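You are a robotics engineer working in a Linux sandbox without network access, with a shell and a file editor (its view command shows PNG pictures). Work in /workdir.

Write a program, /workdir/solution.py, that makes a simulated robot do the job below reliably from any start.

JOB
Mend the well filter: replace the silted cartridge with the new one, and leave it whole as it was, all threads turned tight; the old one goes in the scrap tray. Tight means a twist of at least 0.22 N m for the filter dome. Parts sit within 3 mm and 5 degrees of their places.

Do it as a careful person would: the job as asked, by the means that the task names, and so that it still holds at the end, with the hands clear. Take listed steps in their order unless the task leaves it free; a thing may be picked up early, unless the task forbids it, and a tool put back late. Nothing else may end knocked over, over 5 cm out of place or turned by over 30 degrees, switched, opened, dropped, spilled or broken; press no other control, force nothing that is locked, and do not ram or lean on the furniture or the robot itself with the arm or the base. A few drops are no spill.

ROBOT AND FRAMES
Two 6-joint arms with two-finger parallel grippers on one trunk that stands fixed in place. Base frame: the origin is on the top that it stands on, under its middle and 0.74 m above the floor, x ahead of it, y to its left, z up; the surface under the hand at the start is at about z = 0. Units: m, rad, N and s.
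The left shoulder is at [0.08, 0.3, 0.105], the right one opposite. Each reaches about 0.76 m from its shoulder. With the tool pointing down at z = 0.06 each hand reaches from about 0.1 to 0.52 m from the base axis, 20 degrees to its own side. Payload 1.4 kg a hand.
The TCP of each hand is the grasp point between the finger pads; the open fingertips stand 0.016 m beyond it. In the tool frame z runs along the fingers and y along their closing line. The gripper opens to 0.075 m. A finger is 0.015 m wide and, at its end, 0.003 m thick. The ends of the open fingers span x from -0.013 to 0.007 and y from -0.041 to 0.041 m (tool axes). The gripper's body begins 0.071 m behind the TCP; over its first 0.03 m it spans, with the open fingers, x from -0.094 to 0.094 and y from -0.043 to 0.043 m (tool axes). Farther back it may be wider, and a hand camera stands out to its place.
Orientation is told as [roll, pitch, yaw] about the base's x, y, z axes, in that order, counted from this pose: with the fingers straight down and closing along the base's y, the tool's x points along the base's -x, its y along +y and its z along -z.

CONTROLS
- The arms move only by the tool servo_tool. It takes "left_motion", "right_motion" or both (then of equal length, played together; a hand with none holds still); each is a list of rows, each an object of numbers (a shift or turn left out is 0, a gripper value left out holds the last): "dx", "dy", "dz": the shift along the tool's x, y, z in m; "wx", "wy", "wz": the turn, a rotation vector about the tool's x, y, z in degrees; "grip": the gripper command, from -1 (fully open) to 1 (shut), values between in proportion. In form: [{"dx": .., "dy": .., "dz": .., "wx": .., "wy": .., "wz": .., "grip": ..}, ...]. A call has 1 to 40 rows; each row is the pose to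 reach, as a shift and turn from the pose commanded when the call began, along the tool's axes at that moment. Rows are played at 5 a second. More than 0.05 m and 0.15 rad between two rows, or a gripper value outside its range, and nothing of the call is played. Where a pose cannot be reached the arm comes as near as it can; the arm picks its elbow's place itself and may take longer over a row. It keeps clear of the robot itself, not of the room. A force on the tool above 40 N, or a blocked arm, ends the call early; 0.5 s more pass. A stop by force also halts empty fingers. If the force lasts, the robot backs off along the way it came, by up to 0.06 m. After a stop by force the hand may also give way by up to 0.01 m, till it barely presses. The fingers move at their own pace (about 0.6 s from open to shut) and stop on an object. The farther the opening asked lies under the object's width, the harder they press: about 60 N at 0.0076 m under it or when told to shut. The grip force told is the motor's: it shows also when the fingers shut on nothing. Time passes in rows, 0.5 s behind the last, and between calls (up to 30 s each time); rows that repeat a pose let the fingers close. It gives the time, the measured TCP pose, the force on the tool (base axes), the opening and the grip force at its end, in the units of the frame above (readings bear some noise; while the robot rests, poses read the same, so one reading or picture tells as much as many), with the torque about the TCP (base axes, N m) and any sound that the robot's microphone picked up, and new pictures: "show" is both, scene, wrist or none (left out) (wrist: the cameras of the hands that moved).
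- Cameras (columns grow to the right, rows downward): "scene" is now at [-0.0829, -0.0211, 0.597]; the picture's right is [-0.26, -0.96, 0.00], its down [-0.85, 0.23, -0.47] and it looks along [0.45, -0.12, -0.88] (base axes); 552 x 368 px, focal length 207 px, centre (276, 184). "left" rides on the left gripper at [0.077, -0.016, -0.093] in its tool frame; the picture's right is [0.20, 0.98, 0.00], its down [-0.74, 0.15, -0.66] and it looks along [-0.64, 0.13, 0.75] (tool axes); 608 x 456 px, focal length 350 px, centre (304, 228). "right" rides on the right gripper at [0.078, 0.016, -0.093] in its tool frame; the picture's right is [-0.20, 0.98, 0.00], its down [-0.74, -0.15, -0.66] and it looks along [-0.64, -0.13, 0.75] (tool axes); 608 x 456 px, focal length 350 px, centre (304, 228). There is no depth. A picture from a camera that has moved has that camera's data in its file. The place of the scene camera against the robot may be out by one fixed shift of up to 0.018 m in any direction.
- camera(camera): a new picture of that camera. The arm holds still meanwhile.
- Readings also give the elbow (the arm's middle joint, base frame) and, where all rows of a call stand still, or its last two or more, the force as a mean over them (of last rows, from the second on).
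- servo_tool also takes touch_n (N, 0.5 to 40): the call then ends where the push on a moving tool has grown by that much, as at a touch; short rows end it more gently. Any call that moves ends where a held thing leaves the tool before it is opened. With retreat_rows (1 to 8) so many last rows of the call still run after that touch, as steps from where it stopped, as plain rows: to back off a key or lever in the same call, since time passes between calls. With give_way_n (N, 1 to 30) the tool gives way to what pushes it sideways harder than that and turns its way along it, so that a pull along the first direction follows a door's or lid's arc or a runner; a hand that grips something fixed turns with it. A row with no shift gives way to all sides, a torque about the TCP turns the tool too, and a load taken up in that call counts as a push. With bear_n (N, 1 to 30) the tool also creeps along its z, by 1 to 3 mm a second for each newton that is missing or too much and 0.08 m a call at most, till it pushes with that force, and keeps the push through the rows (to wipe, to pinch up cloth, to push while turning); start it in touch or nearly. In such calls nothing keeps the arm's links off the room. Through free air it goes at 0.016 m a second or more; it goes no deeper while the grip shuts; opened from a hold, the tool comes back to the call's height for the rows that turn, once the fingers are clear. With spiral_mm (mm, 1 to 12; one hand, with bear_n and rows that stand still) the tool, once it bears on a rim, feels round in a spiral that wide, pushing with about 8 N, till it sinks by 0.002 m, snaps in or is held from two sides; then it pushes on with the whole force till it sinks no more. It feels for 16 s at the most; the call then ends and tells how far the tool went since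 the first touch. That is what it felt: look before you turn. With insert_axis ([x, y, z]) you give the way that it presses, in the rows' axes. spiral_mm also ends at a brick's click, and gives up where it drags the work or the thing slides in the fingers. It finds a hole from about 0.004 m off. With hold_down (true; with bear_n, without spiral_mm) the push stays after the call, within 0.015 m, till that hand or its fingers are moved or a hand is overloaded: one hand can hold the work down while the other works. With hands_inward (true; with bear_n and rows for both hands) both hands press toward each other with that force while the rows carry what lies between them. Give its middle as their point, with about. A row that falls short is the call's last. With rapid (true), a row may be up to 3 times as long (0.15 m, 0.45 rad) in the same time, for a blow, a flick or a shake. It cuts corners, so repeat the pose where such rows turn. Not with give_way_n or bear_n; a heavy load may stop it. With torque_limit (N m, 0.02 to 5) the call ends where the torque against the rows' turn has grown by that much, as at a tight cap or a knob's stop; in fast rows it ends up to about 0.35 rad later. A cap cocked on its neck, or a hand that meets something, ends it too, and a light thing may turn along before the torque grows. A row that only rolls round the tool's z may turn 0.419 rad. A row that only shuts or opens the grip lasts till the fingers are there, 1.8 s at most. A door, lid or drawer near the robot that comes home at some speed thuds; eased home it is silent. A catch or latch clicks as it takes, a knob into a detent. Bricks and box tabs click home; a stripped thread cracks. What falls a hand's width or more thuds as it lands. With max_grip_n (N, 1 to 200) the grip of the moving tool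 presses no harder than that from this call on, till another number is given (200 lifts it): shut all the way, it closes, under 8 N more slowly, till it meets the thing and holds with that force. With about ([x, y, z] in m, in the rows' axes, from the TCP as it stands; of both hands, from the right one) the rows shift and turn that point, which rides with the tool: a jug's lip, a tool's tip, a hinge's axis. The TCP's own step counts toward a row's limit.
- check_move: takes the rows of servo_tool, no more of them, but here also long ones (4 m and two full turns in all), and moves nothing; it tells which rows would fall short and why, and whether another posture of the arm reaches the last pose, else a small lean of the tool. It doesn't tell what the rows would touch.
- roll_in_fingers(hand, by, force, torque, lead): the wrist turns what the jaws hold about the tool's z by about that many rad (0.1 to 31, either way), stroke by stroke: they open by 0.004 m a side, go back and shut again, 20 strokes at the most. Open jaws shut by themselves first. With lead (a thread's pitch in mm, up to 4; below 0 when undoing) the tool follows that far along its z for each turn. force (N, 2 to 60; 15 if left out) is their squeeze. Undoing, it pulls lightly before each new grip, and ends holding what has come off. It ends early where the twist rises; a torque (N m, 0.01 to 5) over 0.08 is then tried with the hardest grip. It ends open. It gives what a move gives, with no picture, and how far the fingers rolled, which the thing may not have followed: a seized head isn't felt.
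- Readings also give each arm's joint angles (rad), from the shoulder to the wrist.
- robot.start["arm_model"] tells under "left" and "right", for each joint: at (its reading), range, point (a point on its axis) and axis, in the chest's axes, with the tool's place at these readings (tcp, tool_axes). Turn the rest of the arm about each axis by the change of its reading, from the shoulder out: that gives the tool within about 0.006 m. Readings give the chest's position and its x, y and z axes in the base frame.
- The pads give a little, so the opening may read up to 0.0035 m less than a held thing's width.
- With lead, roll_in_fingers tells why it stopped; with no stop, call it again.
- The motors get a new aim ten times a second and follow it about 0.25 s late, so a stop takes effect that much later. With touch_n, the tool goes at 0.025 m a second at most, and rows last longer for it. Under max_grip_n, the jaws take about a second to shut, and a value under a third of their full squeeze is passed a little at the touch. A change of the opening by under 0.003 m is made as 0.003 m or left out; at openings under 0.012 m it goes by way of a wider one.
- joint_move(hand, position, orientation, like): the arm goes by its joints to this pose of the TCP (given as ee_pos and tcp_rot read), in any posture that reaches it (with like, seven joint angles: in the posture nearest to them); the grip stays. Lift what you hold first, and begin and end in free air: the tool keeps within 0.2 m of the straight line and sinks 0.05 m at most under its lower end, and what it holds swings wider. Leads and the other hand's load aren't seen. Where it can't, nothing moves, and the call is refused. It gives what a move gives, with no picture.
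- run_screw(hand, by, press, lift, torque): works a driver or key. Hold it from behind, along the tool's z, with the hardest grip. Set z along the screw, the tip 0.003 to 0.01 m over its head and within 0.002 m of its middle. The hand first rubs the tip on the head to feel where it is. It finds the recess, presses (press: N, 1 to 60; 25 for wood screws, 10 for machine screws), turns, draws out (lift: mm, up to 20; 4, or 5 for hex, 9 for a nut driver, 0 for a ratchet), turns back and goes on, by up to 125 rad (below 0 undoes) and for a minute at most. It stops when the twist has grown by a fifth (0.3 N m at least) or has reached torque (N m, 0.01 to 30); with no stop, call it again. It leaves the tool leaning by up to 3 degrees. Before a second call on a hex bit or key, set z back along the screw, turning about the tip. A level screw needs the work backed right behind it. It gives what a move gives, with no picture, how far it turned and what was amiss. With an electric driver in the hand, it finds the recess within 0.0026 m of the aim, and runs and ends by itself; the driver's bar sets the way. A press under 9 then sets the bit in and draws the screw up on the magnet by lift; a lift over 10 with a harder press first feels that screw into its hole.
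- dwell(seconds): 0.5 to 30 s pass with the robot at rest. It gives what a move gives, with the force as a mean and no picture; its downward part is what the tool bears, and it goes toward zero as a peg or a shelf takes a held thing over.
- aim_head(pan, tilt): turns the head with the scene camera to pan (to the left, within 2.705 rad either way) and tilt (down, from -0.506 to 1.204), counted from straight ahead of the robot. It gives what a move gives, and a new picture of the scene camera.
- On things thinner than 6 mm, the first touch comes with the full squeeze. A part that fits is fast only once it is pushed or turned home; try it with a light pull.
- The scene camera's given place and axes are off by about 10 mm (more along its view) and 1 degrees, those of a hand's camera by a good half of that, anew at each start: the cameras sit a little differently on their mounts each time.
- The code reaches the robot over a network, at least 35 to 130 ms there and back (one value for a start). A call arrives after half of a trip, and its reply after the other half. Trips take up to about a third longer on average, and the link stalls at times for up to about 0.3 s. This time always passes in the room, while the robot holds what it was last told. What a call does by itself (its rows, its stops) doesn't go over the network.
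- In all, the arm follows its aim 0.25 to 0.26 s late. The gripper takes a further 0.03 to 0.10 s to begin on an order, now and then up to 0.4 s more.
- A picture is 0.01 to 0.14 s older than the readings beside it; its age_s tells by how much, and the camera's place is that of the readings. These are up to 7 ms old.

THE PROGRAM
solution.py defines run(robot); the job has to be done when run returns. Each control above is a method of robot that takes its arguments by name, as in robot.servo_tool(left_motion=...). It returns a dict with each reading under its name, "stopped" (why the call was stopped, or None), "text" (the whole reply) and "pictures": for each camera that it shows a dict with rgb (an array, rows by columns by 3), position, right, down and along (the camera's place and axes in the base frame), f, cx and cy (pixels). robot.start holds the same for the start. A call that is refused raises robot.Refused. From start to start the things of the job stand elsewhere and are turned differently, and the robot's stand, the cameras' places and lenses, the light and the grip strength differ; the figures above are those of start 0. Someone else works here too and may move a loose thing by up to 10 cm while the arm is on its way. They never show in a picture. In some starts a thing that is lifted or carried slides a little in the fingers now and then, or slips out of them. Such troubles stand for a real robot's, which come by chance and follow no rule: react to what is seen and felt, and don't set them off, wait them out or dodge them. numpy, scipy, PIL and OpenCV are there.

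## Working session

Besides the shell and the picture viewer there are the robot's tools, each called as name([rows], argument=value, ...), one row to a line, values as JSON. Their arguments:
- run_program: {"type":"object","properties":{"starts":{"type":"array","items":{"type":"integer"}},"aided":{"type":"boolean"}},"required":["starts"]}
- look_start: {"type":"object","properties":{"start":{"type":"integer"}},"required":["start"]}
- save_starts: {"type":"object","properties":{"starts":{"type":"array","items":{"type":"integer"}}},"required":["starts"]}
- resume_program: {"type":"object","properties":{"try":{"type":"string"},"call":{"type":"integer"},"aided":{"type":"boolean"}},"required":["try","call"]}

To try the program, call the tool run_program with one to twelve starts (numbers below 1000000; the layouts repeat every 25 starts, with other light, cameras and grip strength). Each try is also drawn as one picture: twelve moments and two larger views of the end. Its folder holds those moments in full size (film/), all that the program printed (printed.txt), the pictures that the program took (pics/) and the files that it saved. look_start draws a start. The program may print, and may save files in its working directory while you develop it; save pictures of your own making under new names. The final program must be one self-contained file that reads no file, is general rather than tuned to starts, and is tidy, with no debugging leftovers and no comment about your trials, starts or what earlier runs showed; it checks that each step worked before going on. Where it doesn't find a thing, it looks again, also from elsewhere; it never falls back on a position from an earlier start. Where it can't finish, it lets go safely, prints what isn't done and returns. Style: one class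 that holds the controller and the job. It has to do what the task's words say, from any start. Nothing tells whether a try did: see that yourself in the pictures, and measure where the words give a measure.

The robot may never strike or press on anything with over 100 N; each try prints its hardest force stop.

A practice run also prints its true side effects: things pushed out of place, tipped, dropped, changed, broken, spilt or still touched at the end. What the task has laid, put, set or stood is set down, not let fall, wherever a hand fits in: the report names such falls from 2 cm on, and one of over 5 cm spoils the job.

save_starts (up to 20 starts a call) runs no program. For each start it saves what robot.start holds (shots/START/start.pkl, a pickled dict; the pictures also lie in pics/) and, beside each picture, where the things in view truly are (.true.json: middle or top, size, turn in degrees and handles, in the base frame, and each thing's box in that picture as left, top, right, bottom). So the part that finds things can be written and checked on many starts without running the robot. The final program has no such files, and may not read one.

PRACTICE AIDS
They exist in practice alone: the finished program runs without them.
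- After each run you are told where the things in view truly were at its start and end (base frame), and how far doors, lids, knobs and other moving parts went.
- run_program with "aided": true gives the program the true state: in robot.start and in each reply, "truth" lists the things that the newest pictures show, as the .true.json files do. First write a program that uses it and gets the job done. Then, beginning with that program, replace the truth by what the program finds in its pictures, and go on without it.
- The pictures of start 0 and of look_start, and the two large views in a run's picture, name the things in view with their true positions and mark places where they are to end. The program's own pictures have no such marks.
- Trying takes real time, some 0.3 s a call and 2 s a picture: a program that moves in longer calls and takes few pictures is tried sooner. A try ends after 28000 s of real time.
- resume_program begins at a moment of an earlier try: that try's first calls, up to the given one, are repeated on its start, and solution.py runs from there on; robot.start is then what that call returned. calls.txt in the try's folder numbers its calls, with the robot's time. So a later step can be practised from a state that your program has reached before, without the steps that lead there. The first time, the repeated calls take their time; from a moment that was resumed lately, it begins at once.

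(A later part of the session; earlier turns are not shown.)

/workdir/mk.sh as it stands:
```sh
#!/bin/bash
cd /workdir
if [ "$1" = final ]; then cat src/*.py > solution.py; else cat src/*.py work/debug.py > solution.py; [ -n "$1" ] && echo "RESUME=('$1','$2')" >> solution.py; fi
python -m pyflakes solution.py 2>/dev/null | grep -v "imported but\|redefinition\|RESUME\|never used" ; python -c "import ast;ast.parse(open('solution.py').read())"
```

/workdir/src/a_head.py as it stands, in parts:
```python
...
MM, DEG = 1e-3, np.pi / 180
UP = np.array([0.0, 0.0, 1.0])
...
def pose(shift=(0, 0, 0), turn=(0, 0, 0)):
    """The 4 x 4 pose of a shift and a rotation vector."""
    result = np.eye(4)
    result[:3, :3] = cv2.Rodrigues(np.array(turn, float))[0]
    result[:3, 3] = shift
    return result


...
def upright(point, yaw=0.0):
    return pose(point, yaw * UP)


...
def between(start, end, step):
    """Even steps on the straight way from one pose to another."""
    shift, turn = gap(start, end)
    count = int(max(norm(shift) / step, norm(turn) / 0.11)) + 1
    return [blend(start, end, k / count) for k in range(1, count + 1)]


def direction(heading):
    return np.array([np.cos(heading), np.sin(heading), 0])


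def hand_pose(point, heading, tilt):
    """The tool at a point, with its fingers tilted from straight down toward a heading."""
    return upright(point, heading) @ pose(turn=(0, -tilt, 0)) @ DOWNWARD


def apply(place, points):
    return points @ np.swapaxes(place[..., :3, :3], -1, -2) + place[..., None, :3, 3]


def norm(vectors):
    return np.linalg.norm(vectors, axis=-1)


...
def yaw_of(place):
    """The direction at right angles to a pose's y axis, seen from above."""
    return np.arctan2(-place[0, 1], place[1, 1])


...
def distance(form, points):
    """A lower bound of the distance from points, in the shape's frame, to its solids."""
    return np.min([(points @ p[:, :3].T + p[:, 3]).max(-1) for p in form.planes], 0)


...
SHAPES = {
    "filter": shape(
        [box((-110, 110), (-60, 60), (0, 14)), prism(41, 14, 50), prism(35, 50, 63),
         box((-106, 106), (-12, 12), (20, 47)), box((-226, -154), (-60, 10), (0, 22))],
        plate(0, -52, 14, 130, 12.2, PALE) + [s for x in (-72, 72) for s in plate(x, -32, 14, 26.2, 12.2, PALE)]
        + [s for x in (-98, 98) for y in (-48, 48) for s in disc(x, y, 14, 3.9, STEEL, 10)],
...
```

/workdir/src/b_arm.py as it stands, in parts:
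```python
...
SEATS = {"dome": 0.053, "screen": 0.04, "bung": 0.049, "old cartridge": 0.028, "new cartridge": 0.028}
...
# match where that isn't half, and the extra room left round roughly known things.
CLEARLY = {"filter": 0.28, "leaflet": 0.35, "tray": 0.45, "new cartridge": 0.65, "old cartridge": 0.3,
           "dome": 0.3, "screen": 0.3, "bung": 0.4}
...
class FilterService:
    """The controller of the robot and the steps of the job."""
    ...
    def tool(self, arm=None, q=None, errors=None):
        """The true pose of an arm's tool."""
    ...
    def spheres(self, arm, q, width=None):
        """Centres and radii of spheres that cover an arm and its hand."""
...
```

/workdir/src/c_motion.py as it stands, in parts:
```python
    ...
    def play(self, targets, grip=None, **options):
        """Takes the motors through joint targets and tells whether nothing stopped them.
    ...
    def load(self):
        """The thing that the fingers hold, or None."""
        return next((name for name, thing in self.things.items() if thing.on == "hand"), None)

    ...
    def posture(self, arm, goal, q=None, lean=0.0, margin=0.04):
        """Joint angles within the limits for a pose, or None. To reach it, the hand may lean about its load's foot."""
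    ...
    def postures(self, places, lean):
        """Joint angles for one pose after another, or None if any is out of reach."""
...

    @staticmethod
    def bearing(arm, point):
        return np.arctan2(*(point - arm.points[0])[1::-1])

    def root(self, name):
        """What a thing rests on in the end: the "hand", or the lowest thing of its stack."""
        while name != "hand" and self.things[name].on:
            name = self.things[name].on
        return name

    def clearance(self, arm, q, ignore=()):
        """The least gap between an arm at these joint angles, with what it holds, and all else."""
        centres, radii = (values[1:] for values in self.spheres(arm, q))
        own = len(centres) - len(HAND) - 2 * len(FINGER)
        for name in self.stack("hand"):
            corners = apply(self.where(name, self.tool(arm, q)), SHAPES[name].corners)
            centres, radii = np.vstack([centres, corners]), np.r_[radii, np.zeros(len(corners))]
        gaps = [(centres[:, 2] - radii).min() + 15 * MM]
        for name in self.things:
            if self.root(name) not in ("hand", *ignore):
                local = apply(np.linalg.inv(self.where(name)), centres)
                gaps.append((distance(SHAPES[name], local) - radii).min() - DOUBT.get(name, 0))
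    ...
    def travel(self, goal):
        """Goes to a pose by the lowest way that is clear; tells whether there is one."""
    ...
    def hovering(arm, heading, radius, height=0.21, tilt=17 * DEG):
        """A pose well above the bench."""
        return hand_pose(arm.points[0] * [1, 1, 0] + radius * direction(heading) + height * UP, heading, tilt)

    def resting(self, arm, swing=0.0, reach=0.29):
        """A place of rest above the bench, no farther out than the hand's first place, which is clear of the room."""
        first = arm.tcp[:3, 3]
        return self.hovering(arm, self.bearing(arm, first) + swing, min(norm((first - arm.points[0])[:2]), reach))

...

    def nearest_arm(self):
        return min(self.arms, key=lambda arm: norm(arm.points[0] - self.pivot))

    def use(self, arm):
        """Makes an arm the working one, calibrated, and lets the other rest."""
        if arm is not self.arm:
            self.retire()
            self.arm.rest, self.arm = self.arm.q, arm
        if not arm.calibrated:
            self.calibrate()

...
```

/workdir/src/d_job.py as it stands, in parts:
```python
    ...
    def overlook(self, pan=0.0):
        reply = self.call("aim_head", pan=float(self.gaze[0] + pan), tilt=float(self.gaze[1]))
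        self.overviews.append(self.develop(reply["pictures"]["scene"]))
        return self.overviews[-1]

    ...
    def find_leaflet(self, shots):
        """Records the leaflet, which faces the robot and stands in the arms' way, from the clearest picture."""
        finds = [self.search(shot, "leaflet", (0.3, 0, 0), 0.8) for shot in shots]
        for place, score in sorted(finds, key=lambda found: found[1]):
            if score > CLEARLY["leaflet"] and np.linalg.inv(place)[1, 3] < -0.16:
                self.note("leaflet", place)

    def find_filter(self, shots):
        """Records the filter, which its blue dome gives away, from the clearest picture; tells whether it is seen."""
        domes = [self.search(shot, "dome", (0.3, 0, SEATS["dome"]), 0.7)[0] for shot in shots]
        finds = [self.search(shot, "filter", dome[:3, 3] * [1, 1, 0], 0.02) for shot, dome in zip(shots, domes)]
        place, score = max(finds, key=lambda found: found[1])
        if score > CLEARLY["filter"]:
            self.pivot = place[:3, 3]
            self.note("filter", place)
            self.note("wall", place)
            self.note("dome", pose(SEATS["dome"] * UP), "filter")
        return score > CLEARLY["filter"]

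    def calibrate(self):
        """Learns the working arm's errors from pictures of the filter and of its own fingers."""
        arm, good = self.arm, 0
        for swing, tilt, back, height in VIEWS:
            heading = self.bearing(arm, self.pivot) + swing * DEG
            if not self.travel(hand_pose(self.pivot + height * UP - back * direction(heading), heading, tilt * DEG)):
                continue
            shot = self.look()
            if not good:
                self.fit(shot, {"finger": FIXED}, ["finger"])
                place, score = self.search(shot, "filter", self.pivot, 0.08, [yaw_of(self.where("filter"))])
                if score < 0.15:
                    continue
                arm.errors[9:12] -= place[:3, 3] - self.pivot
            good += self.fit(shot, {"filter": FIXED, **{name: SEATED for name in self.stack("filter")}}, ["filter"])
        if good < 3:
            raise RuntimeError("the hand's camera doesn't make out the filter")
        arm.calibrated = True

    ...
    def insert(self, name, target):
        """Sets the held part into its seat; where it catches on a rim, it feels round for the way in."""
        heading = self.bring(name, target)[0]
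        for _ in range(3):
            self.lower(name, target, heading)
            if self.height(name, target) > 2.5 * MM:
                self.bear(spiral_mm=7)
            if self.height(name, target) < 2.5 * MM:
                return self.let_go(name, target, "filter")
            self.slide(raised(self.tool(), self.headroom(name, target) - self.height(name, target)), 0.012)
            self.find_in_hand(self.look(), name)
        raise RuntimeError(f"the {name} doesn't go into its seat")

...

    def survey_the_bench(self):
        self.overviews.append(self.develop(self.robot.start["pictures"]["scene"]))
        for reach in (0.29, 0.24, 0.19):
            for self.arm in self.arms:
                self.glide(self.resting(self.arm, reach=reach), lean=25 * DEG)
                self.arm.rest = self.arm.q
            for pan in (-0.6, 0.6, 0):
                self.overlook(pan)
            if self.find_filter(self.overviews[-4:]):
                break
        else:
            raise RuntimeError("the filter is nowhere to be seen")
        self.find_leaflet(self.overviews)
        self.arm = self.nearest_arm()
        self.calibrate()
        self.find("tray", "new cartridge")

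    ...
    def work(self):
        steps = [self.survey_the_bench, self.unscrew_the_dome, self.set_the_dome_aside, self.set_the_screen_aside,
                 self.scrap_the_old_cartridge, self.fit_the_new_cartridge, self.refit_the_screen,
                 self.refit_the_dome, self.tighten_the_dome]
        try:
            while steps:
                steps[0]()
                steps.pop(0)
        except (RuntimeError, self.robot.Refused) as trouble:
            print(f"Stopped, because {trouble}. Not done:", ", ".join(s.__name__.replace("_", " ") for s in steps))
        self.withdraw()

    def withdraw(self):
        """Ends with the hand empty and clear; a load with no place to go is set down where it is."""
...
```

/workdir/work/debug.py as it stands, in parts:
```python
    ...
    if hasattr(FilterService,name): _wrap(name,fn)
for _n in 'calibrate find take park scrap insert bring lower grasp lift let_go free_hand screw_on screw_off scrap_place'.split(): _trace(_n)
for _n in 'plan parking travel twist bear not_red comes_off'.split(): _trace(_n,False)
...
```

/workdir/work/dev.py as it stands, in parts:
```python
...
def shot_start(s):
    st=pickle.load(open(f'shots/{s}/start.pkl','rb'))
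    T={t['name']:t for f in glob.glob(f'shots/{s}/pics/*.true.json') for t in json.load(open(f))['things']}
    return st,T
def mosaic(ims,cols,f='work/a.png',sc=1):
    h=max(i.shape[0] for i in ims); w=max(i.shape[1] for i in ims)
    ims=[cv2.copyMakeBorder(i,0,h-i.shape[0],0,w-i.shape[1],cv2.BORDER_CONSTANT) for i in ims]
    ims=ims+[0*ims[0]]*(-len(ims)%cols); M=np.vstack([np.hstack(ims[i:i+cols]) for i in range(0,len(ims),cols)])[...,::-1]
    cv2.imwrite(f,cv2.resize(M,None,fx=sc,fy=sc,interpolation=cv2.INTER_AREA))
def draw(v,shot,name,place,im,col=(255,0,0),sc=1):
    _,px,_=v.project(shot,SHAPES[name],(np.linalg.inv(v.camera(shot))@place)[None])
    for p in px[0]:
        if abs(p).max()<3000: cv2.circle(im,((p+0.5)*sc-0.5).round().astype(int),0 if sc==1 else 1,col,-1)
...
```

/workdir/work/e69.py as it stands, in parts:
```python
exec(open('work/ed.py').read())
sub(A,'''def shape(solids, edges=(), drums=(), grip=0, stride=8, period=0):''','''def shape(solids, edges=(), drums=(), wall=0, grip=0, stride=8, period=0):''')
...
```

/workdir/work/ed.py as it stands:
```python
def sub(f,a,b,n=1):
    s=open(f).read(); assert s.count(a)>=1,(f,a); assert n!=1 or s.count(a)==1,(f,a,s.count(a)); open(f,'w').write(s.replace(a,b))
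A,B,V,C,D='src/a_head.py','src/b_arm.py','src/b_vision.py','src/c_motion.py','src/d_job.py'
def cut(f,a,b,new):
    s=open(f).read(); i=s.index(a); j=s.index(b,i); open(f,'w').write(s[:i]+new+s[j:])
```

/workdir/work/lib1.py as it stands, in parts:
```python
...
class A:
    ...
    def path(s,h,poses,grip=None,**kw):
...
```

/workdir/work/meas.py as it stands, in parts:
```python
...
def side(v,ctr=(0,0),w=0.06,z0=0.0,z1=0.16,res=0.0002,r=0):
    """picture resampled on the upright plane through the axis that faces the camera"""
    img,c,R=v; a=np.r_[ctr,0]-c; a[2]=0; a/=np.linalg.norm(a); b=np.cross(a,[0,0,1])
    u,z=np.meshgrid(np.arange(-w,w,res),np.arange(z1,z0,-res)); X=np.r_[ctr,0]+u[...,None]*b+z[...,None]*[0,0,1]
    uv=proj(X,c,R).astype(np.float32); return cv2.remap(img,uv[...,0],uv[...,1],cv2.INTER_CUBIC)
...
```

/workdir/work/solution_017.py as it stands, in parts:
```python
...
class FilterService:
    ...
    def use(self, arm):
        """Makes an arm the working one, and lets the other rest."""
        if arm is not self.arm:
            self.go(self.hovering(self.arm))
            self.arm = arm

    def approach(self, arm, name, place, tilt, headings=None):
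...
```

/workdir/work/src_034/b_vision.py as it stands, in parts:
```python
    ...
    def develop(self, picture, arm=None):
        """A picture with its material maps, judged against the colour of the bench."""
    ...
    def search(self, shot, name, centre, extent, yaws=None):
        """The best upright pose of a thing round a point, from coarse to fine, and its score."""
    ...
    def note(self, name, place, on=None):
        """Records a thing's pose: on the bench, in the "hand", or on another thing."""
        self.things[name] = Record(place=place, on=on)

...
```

```bash
cd /workdir && cat > work/t83.py <<'E'
exec(open('work/dev.py').read())
for s in range(25):
    st,T=shot_start(s); v=FilterService(Record(start=st))
    if 'leaflet' not in T: continue
    L=upright([*T['leaflet']['centre'][:2],0],T['leaflet']['yaw']*DEG); out=[]
    for a in v.arms:
        v.arm=a
        def room(q):
            c,r=v.spheres(a,q); d=distance(SHAPES['leaflet'],apply(np.linalg.inv(L),c))-r; return round(1e3*d.min())
        row=[room(a.q)]
        for goal in (v.hovering(a,0,0.29),v.resting(a),v.resting(a,reach=0.24)):
            q=v.postures(between(v.tool(),goal,0.01),25*DEG); R=[room(x) for x in q]; row.append((min(R),R[-1]))
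        if min(row[0],*[r[0] for r in row[1:]])<60: out.append((a.side,row))
    print(s,out)
E
python work/t83.py
```

```text
0 []
1 [('left', [2, (9, 66), (0, 33), (0, 69)])]
2 []
3 []
5 [('left', [54, (45, 45), (57, 68), (57, 72)])]
6 [('left', [-21, (-18, 37), (-30, -5), (-30, 28)])]
7 []
8 [('left', [49, (48, 48), (52, 71), (53, 77)])]
9 [('left', [23, (33, 132), (29, 76), (30, 112)])]
10 []
11 [('left', [-27, (-19, 66), (-21, 33), (-19, 67)])]
12 []
13 [('left', [32, (41, 107), (35, 55), (37, 96)])]
14 []
15 [('right', [2, (6, 81), (-1, 42), (-1, 89)])]
16 []
17 []
18 [('left', [-34, (-27, 29), (-34, 12), (-33, 33)])]
19 [('left', [18, (27, 113), (21, 66), (23, 108)])]
20 [('left', [19, (20, 22), (23, 45), (24, 51)])]
21 [('left', [28, (39, 144), (40, 144), (40, 188)])]
22 [('left', [26, (34, 114), (37, 125), (38, 165)])]
23 [('right', [57, (69, 169), (69, 169), (69, 213)])]
24 []
```

```bash
cd /workdir && cat > work/t84.py <<'E'
exec(open('work/dev.py').read())
ims=[]
for s in (6,11,18,1):
    st,T=shot_start(s); v=FilterService(Record(start=st)); a=v.arms[0]
    L=upright([*T['leaflet']['centre'][:2],0],T['leaflet']['yaw']*DEG); print(T['leaflet'].get('size'))
    for q in (a.q,v.posture(a,v.resting(a),lean=0.4)):
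        c,r=v.spheres(a,q); loc=apply(np.linalg.inv(L),c); d=distance(SHAPES['leaflet'],loc)-r
        for k in np.argsort(d)[:3]: print(s,round(d[k]*1e3),'tool',apply(np.linalg.inv(v.tool(a,q)),c[k:k+1])[0]*1e3,'r',r[k],'in leaflet',loc[k]*1e3)
    ims.append(st['pictures']['left']['rgb'])
mosaic(ims,2,'work/v_a.png')
E
python work/t84.py
```

```text
[0.42, 0.193, 0.265]
6 -21 tool [ -8.  -51.5 -55. ] r 0.014 in leaflet [-172.546   62.066  200.725]
6 -18 tool [ -0.  -42.5 -14. ] r 0.007 in leaflet [-183.931   63.587  159.566]
6 -18 tool [ -3.  -45.5 -32. ] r 0.009000000000000001 in leaflet [-179.94    63.31   177.622]
6 -5 tool [-32.  -45.5 -32. ] r 0.01 in leaflet [-215.434   42.476  249.958]
6 -3 tool [-45.  -51.5 -55. ] r 0.014 in leaflet [-207.615   39.747  275.753]
6 8 tool [-16.  -40.5 -12. ] r 0.008 in leaflet [-226.127   42.605  226.154]
[0.42, 0.193, 0.265]
11 -27 tool [-45.   -51.45 -55.  ] r 0.014 in leaflet [-197.209   57.026  187.936]
11 -12 tool [ -44.    0. -125.] r 0.045 in leaflet [-233.423   94.572  257.412]
11 -11 tool [-39. -27. -88.] r 0.019 in leaflet [-218.49    71.136  220.66 ]
11 33 tool [-78. -27. -88.] r 0.019 in leaflet [-251.901   40.588  316.96 ]
11 35 tool [-45.   -51.45 -55.  ] r 0.014 in leaflet [-259.155    8.569  275.753]
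11 47 tool [-32.   -45.45 -32.  ] r 0.01 in leaflet [-267.06    11.036  249.958]
[0.42, 0.193, 0.265]
18 -34 tool [ -8.  -51.5 -55. ] r 0.014 in leaflet [-189.658   41.174  186.301]
18 -29 tool [-16.  -40.5 -12. ] r 0.008 in leaflet [-189.35    54.592  143.244]
18 -24 tool [-32.  -45.5 -32. ] r 0.01 in leaflet [-173.695   60.155  163.368]
18 12 tool [-45.  -51.5 -55. ] r 0.014 in leaflet [-225.925   21.528  275.753]
18 14 tool [-32.  -45.5 -32. ] r 0.01 in leaflet [-233.532   24.8    249.958]
18 22 tool [-39. -27. -88.] r 0.019 in leaflet [-249.706   38.004  305.557]
[0.42, 0.193, 0.265]
1 2 tool [ -8.  -51.5 -55. ] r 0.014 in leaflet [-226.12    74.67   186.216]
1 8 tool [-16.  -40.5 -12. ] r 0.008 in leaflet [-225.729   88.138  143.176]
1 9 tool [-32.  -45.5 -32. ] r 0.01 in leaflet [-210.101   93.661  163.332]
1 33 tool [-78. -27. -88.] r 0.019 in leaflet [-252.194   86.395  316.96 ]
1 39 tool [-45.  -51.5 -55. ] r 0.014 in leaflet [-262.698   55.251  275.753]
1 48 tool [ -44.    0. -125.] r 0.045 in leaflet [-302.655   94.169  342.402]
```

View /workdir/work/v_a.png

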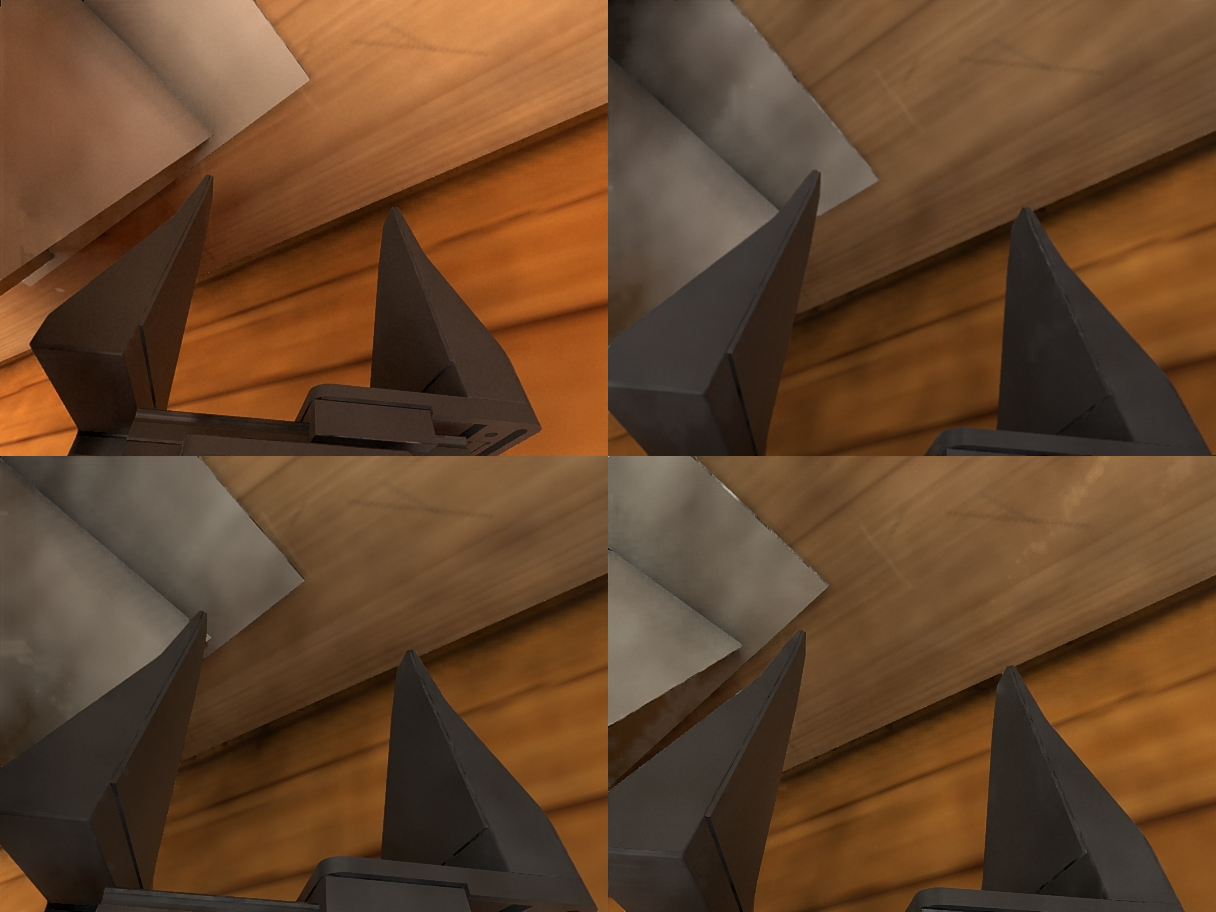

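```bash
cd /workdir && cat > work/t85.py <<'E'
exec(open('work/dev.py').read())
from PIL import Image
import re
def pic(f):
    p=json.load(open(f[:-4]+'.json')); p['rgb']=np.array(Image.open(f).convert('RGB')); return p
for s in range(25):
    st,T=shot_start(s); v=FilterService(Record(start=st)); F=np.array([*T['filter dome']['centre'][:2],0]); row=[]
    for run in [r for r in sorted(glob.glob('runs/03[1-9]_start*')) if int(r.split('start')[1])%25==s and os.path.exists(r+'/state_survey_the_bench.pkl')][-4:]:
        d,*_=pickle.load(open(run+'/state_survey_the_bench.pkl','rb')); vars(v).update(d)
        shot=v.develop(pic(run+'/pics/000_scene.png'))
        D,sd=v.search(shot,'dome',(0.3,0,SEATS['dome']),0.7); P,sf=v.search(shot,'filter',D[:3,3]*[1,1,0],0.02)
        L,sl=v.search(shot,'leaflet',(0.3,0,0),0.8)
        row.append(f"d{sd:.2f} f{sf:.2f}/{norm(P[:3,3]-F)*1e3:.0f} l{sl:.2f}/{norm(L[:2,3]-T['leaflet']['centre'][:2])*1e3 if 'leaflet' in T else -1:.0f}")
    print(s,' | '.join(row),flush=True)
E
time python work/t85.py
```

```text
0 d0.65 f0.55/11 l0.80/19 | d0.64 f0.59/14 l0.71/3 | d0.61 f0.55/19 l0.72/17 | d0.61 f0.53/21 l0.77/21
1 d0.61 f0.61/16 l0.81/21 | d0.66 f0.63/12 l0.77/19
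2 d0.61 f0.59/4 l0.54/15 | d0.65 f0.61/5 l0.84/11 | d0.65 f0.61/5 l0.84/11 | d0.69 f0.63/22 l0.77/27
3 d0.66 f0.63/23 l0.74/33 | d0.66 f0.62/11 l0.90/11 | d0.57 f0.57/6 l0.49/15
4 d0.66 f0.49/18 l0.79/-1 | d0.67 f0.53/28 l0.90/-1 | d0.67 f0.57/11 l0.90/-1 | d0.45 f0.41/17 l0.45/-1
5 d0.61 f0.63/8 l0.85/15 | d0.61 f0.61/18 l0.94/19
6 d0.57 f0.63/18 l0.60/23
7 d0.67 f0.63/24 l0.69/36
8 d0.62 f0.59/26 l0.66/30 | d0.64 f0.63/9 l0.88/11
9 d0.57 f0.53/8 l0.61/11
10 d0.60 f0.56/6 l0.89/9 | d0.66 f0.59/7 l0.93/12 | d0.64 f0.58/16 l0.94/16 | d0.63 f0.58/17 l0.71/22
11 d0.65 f0.59/19 l0.50/41
12 d0.64 f0.61/12 l0.59/30
13 d0.64 f0.58/4 l0.82/6 | d0.64 f0.55/15 l0.72/10 | d0.61 f0.57/12 l0.65/15 | d0.65 f0.61/24 l0.75/22
14 d0.60 f0.60/14 l0.91/11 | d0.67 f0.66/18 l0.74/23 | d0.67 f0.66/18 l0.74/23
15 d0.56 f0.51/18 l0.80/11 | d0.42 f0.44/6 l0.65/13 | d0.53 f0.50/10 l0.92/7 | d0.47 f0.47/27 l0.93/24
16 d0.65 f0.58/9 l0.97/9 | d0.62 f0.58/16 l0.55/14
17 d0.62 f0.51/14 l0.84/15 | d0.63 f0.54/12 l0.84/16
18 d0.65 f0.67/12 l0.62/15
19 d0.65 f0.63/10 l0.79/8
20 d0.61 f0.59/3 l0.90/5 | d0.64 f0.60/15 l0.80/26
21 d0.63 f0.57/4 l0.96/2 | d0.64 f0.57/14 l0.96/11 | d0.61 f0.56/5 l0.74/11
22 d0.66 f0.60/24 l0.99/20 | d0.59 f0.58/6 l0.63/12 | d0.59 f0.58/6 l0.63/12 | d0.61 f0.59/12 l0.64/14
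23 d0.63 f0.61/5 l0.84/8
24 d0.65 f0.58/19 l0.77/29
real	2m9.003s
user	2m4.761s
sys	0m2.761s
```

```bash
cd /workdir && cat > work/t86.py <<'E'
exec(open('work/dev.py').read())
from PIL import Image
def pic(f):
    p=json.load(open(f[:-4]+'.json')); p['rgb']=np.array(Image.open(f).convert('RGB')); return p
st,T=shot_start(15); v=FilterService(Record(start=st)); F=np.array([*T['filter dome']['centre'][:2],0])
shots=[v.develop(st['pictures']['scene'])]
for a in v.arms: a.q=v.posture(a,v.resting(a),lean=0.4)
shots+=[v.develop(pic(f)) for f in sorted(glob.glob('runs/039_start215/pics/*scene.png'))[1:]]
ims=[]
for shot in shots:
    D,sd=v.search(shot,'dome',(0.3,0,SEATS['dome']),0.7); t=time.time(); P,sf=v.search(shot,'filter',D[:3,3]*[1,1,0],0.12)
    print(sd,(D[:3,3]-F)*1e3,sf,(P[:3,3]-F)*1e3,yaw_of(P)/DEG,time.time()-t)
    im=shot.rgb.astype(np.uint8); im[shot.open==0]//=2; draw(v,shot,'dome',D,im); draw(v,shot,'filter',P,im,(0,255,0)); ims.append(im)
mosaic(ims,2,'work/v_a.png',1.3)
E
python work/t86.py
```

```text
0.3546051025390625 [-93. -45.  53.] 0.47349714667876186 [-10.5   0.    0. ] -135.18236198033145 9.461411952972412
0.3483946663992746 [-82. -46.  53.] 0.6713542502764698 [-0.75 19.    0.  ] -133.95726362278273 8.761207818984985
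0.4120189397021978 [-89. -22.  53.] 0.6448939589203381 [-5.25 28.    0.  ] -133.65096038550584 9.1506507396698
0.4445941038806029 [-81. -32.  53.] 0.7112834159963823 [-1.  25.5  0. ] -133.65096038550584 9.027402639389038
```

View /workdir/work/v_a.png

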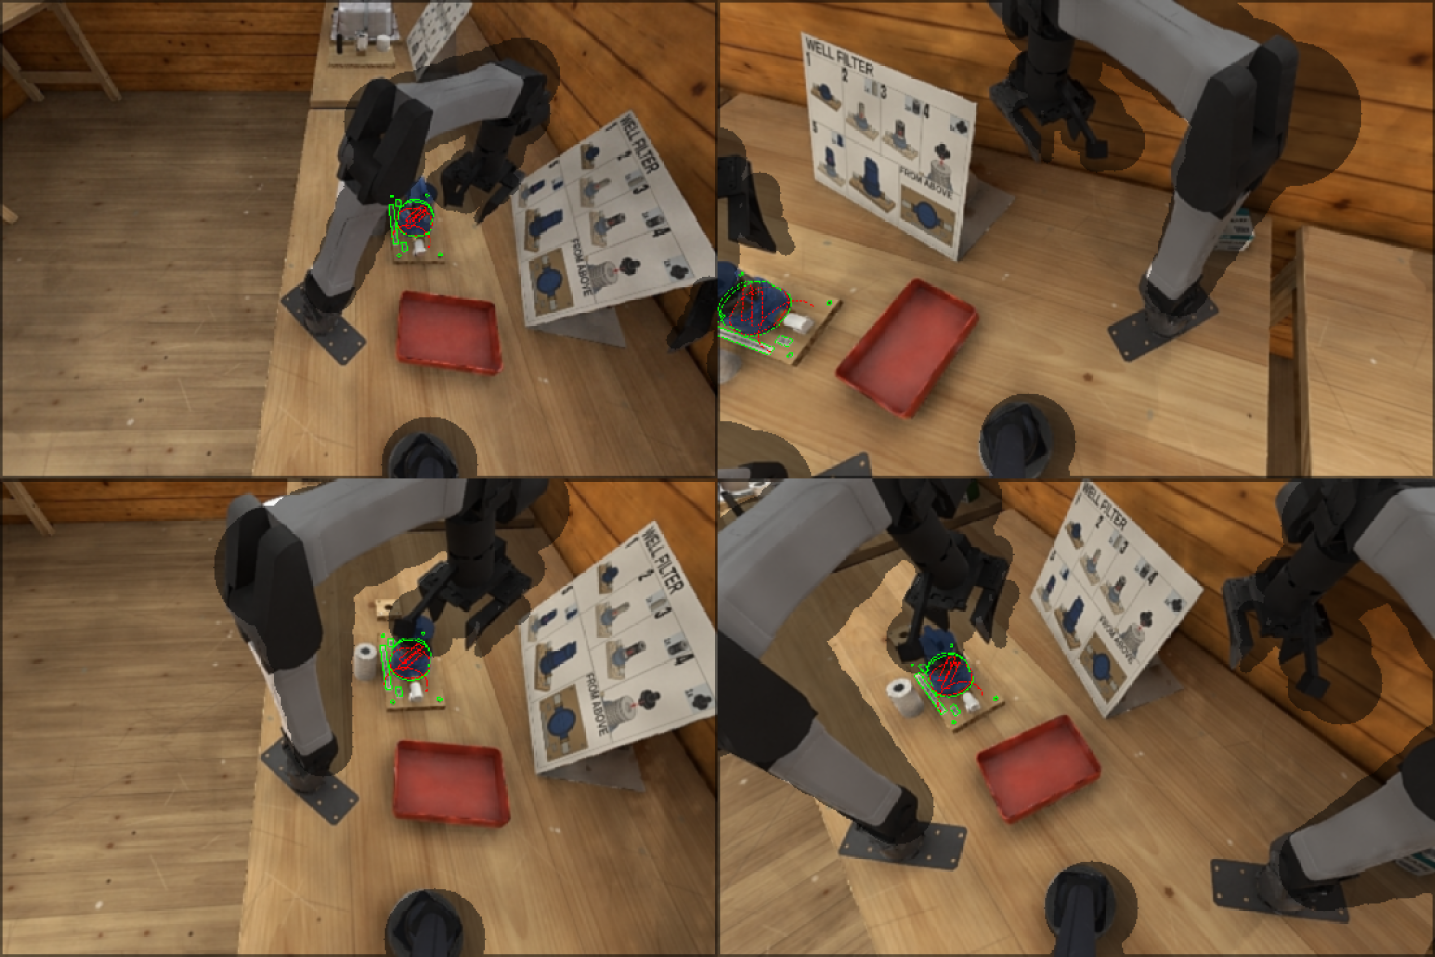

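```bash
cd /workdir && python - <<'E'
exec(open('work/ed.py').read())
cut(D,'''    def find_filter(self, shots):''','''    def calibrate''','''    def find_filter(self, shots):
        """Records the filter, which its blue parts give away, from the clearest picture; tells whether it is seen."""
        blues = [self.search(shot, "dome", (0.3, 0, SEATS["dome"]), 0.7)[0][:3, 3] * [1, 1, 0] for shot in shots]
        for extent in (0.02, 0.12):
            finds = [self.search(shot, "filter", blue, extent) for shot, blue in zip(shots, blues)]
            place, score = max(finds, key=lambda found: found[1])
            if score > CLEARLY["filter"]:
                self.pivot = place[:3, 3]
                self.note("filter", place)
                self.note("wall", place)
                self.note("dome", pose(SEATS["dome"] * UP), "filter")
                return True
        return False

''')
cut(D,'''    def survey_the_bench(self):''','''        self.arm = self.nearest_arm()
        self.calibrate()''','''    def survey_the_bench(self):
        for attempt in range(2):
            if attempt:
                for self.arm in self.arms:
                    self.back_off()
            shots = [self.overlook(pan) for pan in (-0.6, 0.6, 0)]
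            self.find_leaflet(shots)
            if self.find_filter(shots):
                break
        else:
            raise RuntimeError("the filter is nowhere to be seen")
''')
cut(C,'''    @staticmethod
    def hovering''','''    def nearest_arm''','''    @staticmethod
    def hovering(arm, heading, radius, height=0.21, tilt=17 * DEG):
        """A pose well above the bench."""
        return hand_pose(arm.points[0] * [1, 1, 0] + radius * direction(heading) + height * UP, heading, tilt)

    def back_off(self):
        """Draws the hand up and back from its first place, which may be a tight one, by the clearest straight way."""
        arm = self.arm
        goals = [self.hovering(arm, heading * DEG, radius) for radius in (0.21, 0.28) for heading in (0, 15, -15)]
        ways = filter(None, (self.postures(between(self.tool(), goal, 0.02), 25 * DEG) for goal in goals))
        self.play(max(ways, key=lambda way: np.mean([min(self.clearance(arm, q), 0.04) for q in way]), default=[]))
        arm.rest = arm.q

    def retire(self):
        """Takes the working arm to a place of rest that is well clear of the filter."""
        rests = [self.hovering(self.arm, heading * DEG, 0.29) for heading in (0, 20, -20, 45, -45)]
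        if not any(self.travel(rest) for rest in rests if norm((rest[:3, 3] - self.pivot)[:2]) > 0.1):
            raise RuntimeError("there is no clear way to a place of rest")
        self.arm.rest = self.arm.q

''')
sub(C,'''            self.arm.rest, self.arm = self.arm.q, arm
''','''            self.arm = arm
''')
sub(D,'''        arm, good = self.arm, 0
''','''        arm, good = self.arm, 0
        self.back_off()
''')
sub(D,'''        self.withdraw()

''','''        if self.arm.calibrated:
            self.withdraw()

''')
sub(B,'''"filter": 0.28,''','''"filter": 0.33,''')
E
cat > work/t83.py <<'E'
exec(open('work/dev.py').read())
for s in range(25):
    st,T=shot_start(s); v=FilterService(Record(start=st)); shot=v.develop(st['pictures']['scene'])
    v.find_leaflet([shot]); ok=v.find_filter([shot])
    L=upright([*T['leaflet']['centre'][:2],0],T['leaflet']['yaw']*DEG) if 'leaflet' in T else upright([-0.015,0.505,0],48*DEG); out=[]
    d=T['filter dome']; W=upright([*d['centre'][:2],0],T.get('wire screen',d)['yaw']*DEG)
    for a in v.arms:
        v.arm=a
        def room(q,n,P):
            c,r=v.spheres(a,q); d=distance(SHAPES[n],apply(np.linalg.inv(P),c))-r; return round(1e3*d.min())
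        way=[]; v.play=lambda w:way.extend(w); v.back_off()
        R=[[room(x,n,P) for x in [a.q]+way] for n,P in (('leaflet',L),('wall',W))]
        out.append((a.side[0]+('*' if a is v.nearest_arm() else ''),v.tool(a,way[-1])[:2,3].round(2).tolist(),[(r[0],min(r),r[-1]) for r in R if min(r)<60]))
    print(s,ok,'leaflet' in v.things,out)
E
python work/t83.py
```

```text
0 True True [('l*', [0.27, 0.3], []), ('r', [0.33, -0.37], [])]
1 True True [('l', [0.27, 0.3], [(2, 2, 122), (25, 25, 74)]), ('r*', [0.27, -0.3], [])]
2 True True [('l', [0.26, 0.25], [(21, 21, 68)]), ('r*', [0.27, -0.3], [])]
3 True True [('l', [0.26, 0.25], [(21, 21, 68)]), ('r*', [0.27, -0.3], [])]
4 True True [('l*', [0.27, 0.3], []), ('r', [0.27, -0.3], [])]
5 True True [('l', [0.27, 0.3], [(54, 54, 91), (21, 21, 74)]), ('r*', [0.27, -0.3], [])]
6 True True [('l', [0.26, 0.35], [(-21, -21, 114), (25, 25, 38)]), ('r*', [0.27, -0.3], [])]
7 True True [('l', [0.26, 0.25], [(24, 24, 118)]), ('r*', [0.26, -0.35], [])]
8 True True [('l', [0.26, 0.25], [(49, 49, 79), (20, 20, 118)]), ('r*', [0.27, -0.3], [])]
9 True True [('l', [0.26, 0.25], [(23, 23, 131), (25, 25, 118)]), ('r*', [0.27, -0.3], [])]
10 True True [('l', [0.26, 0.25], [(21, 21, 118)]), ('r*', [0.33, -0.37], [])]
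11 True True [('l', [0.27, 0.3], [(-27, -27, 124), (25, 25, 74)]), ('r*', [0.27, -0.3], [])]
12 True True [('l', [0.26, 0.25], [(25, 25, 118)]), ('r*', [0.27, -0.3], [])]
13 True True [('l', [0.27, 0.3], [(32, 32, 158), (25, 25, 75)]), ('r*', [0.26, -0.35], [])]
14 True True [('l', [0.26, 0.25], [(25, 25, 118)]), ('r*', [0.27, -0.3], [])]
15 True True [('l*', [0.26, 0.25], []), ('r', [0.27, -0.3], [(2, 2, 138), (26, 26, 74)])]
16 True True [('l*', [0.27, 0.3], []), ('r', [0.27, -0.3], [])]
17 True True [('l', [0.26, 0.25], [(21, 21, 68)]), ('r*', [0.27, -0.3], [])]
18 True True [('l', [0.26, 0.35], [(-34, -34, 127), (25, 25, 38)]), ('r*', [0.27, -0.3], [])]
19 True True [('l', [0.26, 0.25], [(18, 18, 130), (25, 25, 118)]), ('r*', [0.27, -0.3], [])]
20 True True [('l', [0.27, 0.3], [(19, 19, 75), (20, 20, 74)]), ('r*', [0.27, -0.3], [])]
21 True True [('l*', [0.27, 0.3], [(28, 28, 215)]), ('r', [0.27, -0.3], [])]
22 True True [('l*', [0.33, 0.23], [(26, 26, 135)]), ('r', [0.27, -0.3], [])]
23 True True [('l*', [0.27, 0.3], []), ('r', [0.27, -0.3], [(57, 57, 239)])]
24 True True [('l*', [0.27, 0.3], []), ('r', [0.27, -0.3], [])]
```

```bash
cd /workdir && sed -i "s/'calibrate find take/'calibrate back_off retire find take/" work/debug.py && ./mk.sh && cat > chk.sh <<'E'
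#!/bin/bash
# chk.sh 040: odd messages in a batch
cd /workdir; python - "$1" <<'P'
import glob,re,sys,collections
for f in sorted(glob.glob(f'runs/{sys.argv[1]}_start*/log.txt')):
    C=collections.Counter(); s=open(f).read()
    for l in s.split('\n'):
        m=re.search(r' w [0-9.]+ (.*)',l)
        if m:
            t=re.sub(r'<[^>]*>','',m.group(1)).strip()
            if t and not re.search('changed by as much|torque grew',t): C[re.sub(r'-?[0-9.]+','#',t)[:70]]+=1
    C['fit False']=s.count('fit False'); C['FIND']=s.count(' FIND ')-1; C['notravel']=s.count('travel -> False'); C['nograsp']=s.count('grasp -> False'); C['nolift']=s.count('lift -> False'); C['spiral']=s.count('spiral_mm')
    mz=re.findall(r'Mz ([-\d.]+) w 0.01',s)
    print(f.split('/')[1],'Mz',mz[-1:],{k:v for k,v in C.items() if v})
P
E
chmod +x chk.sh; ./chk.sh 039
```

```text
039_start200 Mz ['1.18'] {}
039_start202 Mz ['1.01'] {}
039_start203 Mz ['1.18'] {}
039_start204 Mz ['1.01'] {'notravel': 3}
039_start205 Mz ['1.0'] {}
039_start208 Mz ['1.28'] {}
039_start210 Mz ['1.24'] {}
039_start213 Mz ['0.02'] {'stopped in row # (right hand): the held thing left the tool; the comma': 1}
039_start215 Mz [] {'FIND': -1}
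039_start217 Mz ['0.97'] {}
039_start220 Mz ['1.08'] {}
039_start222 Mz ['1.08'] {}
```

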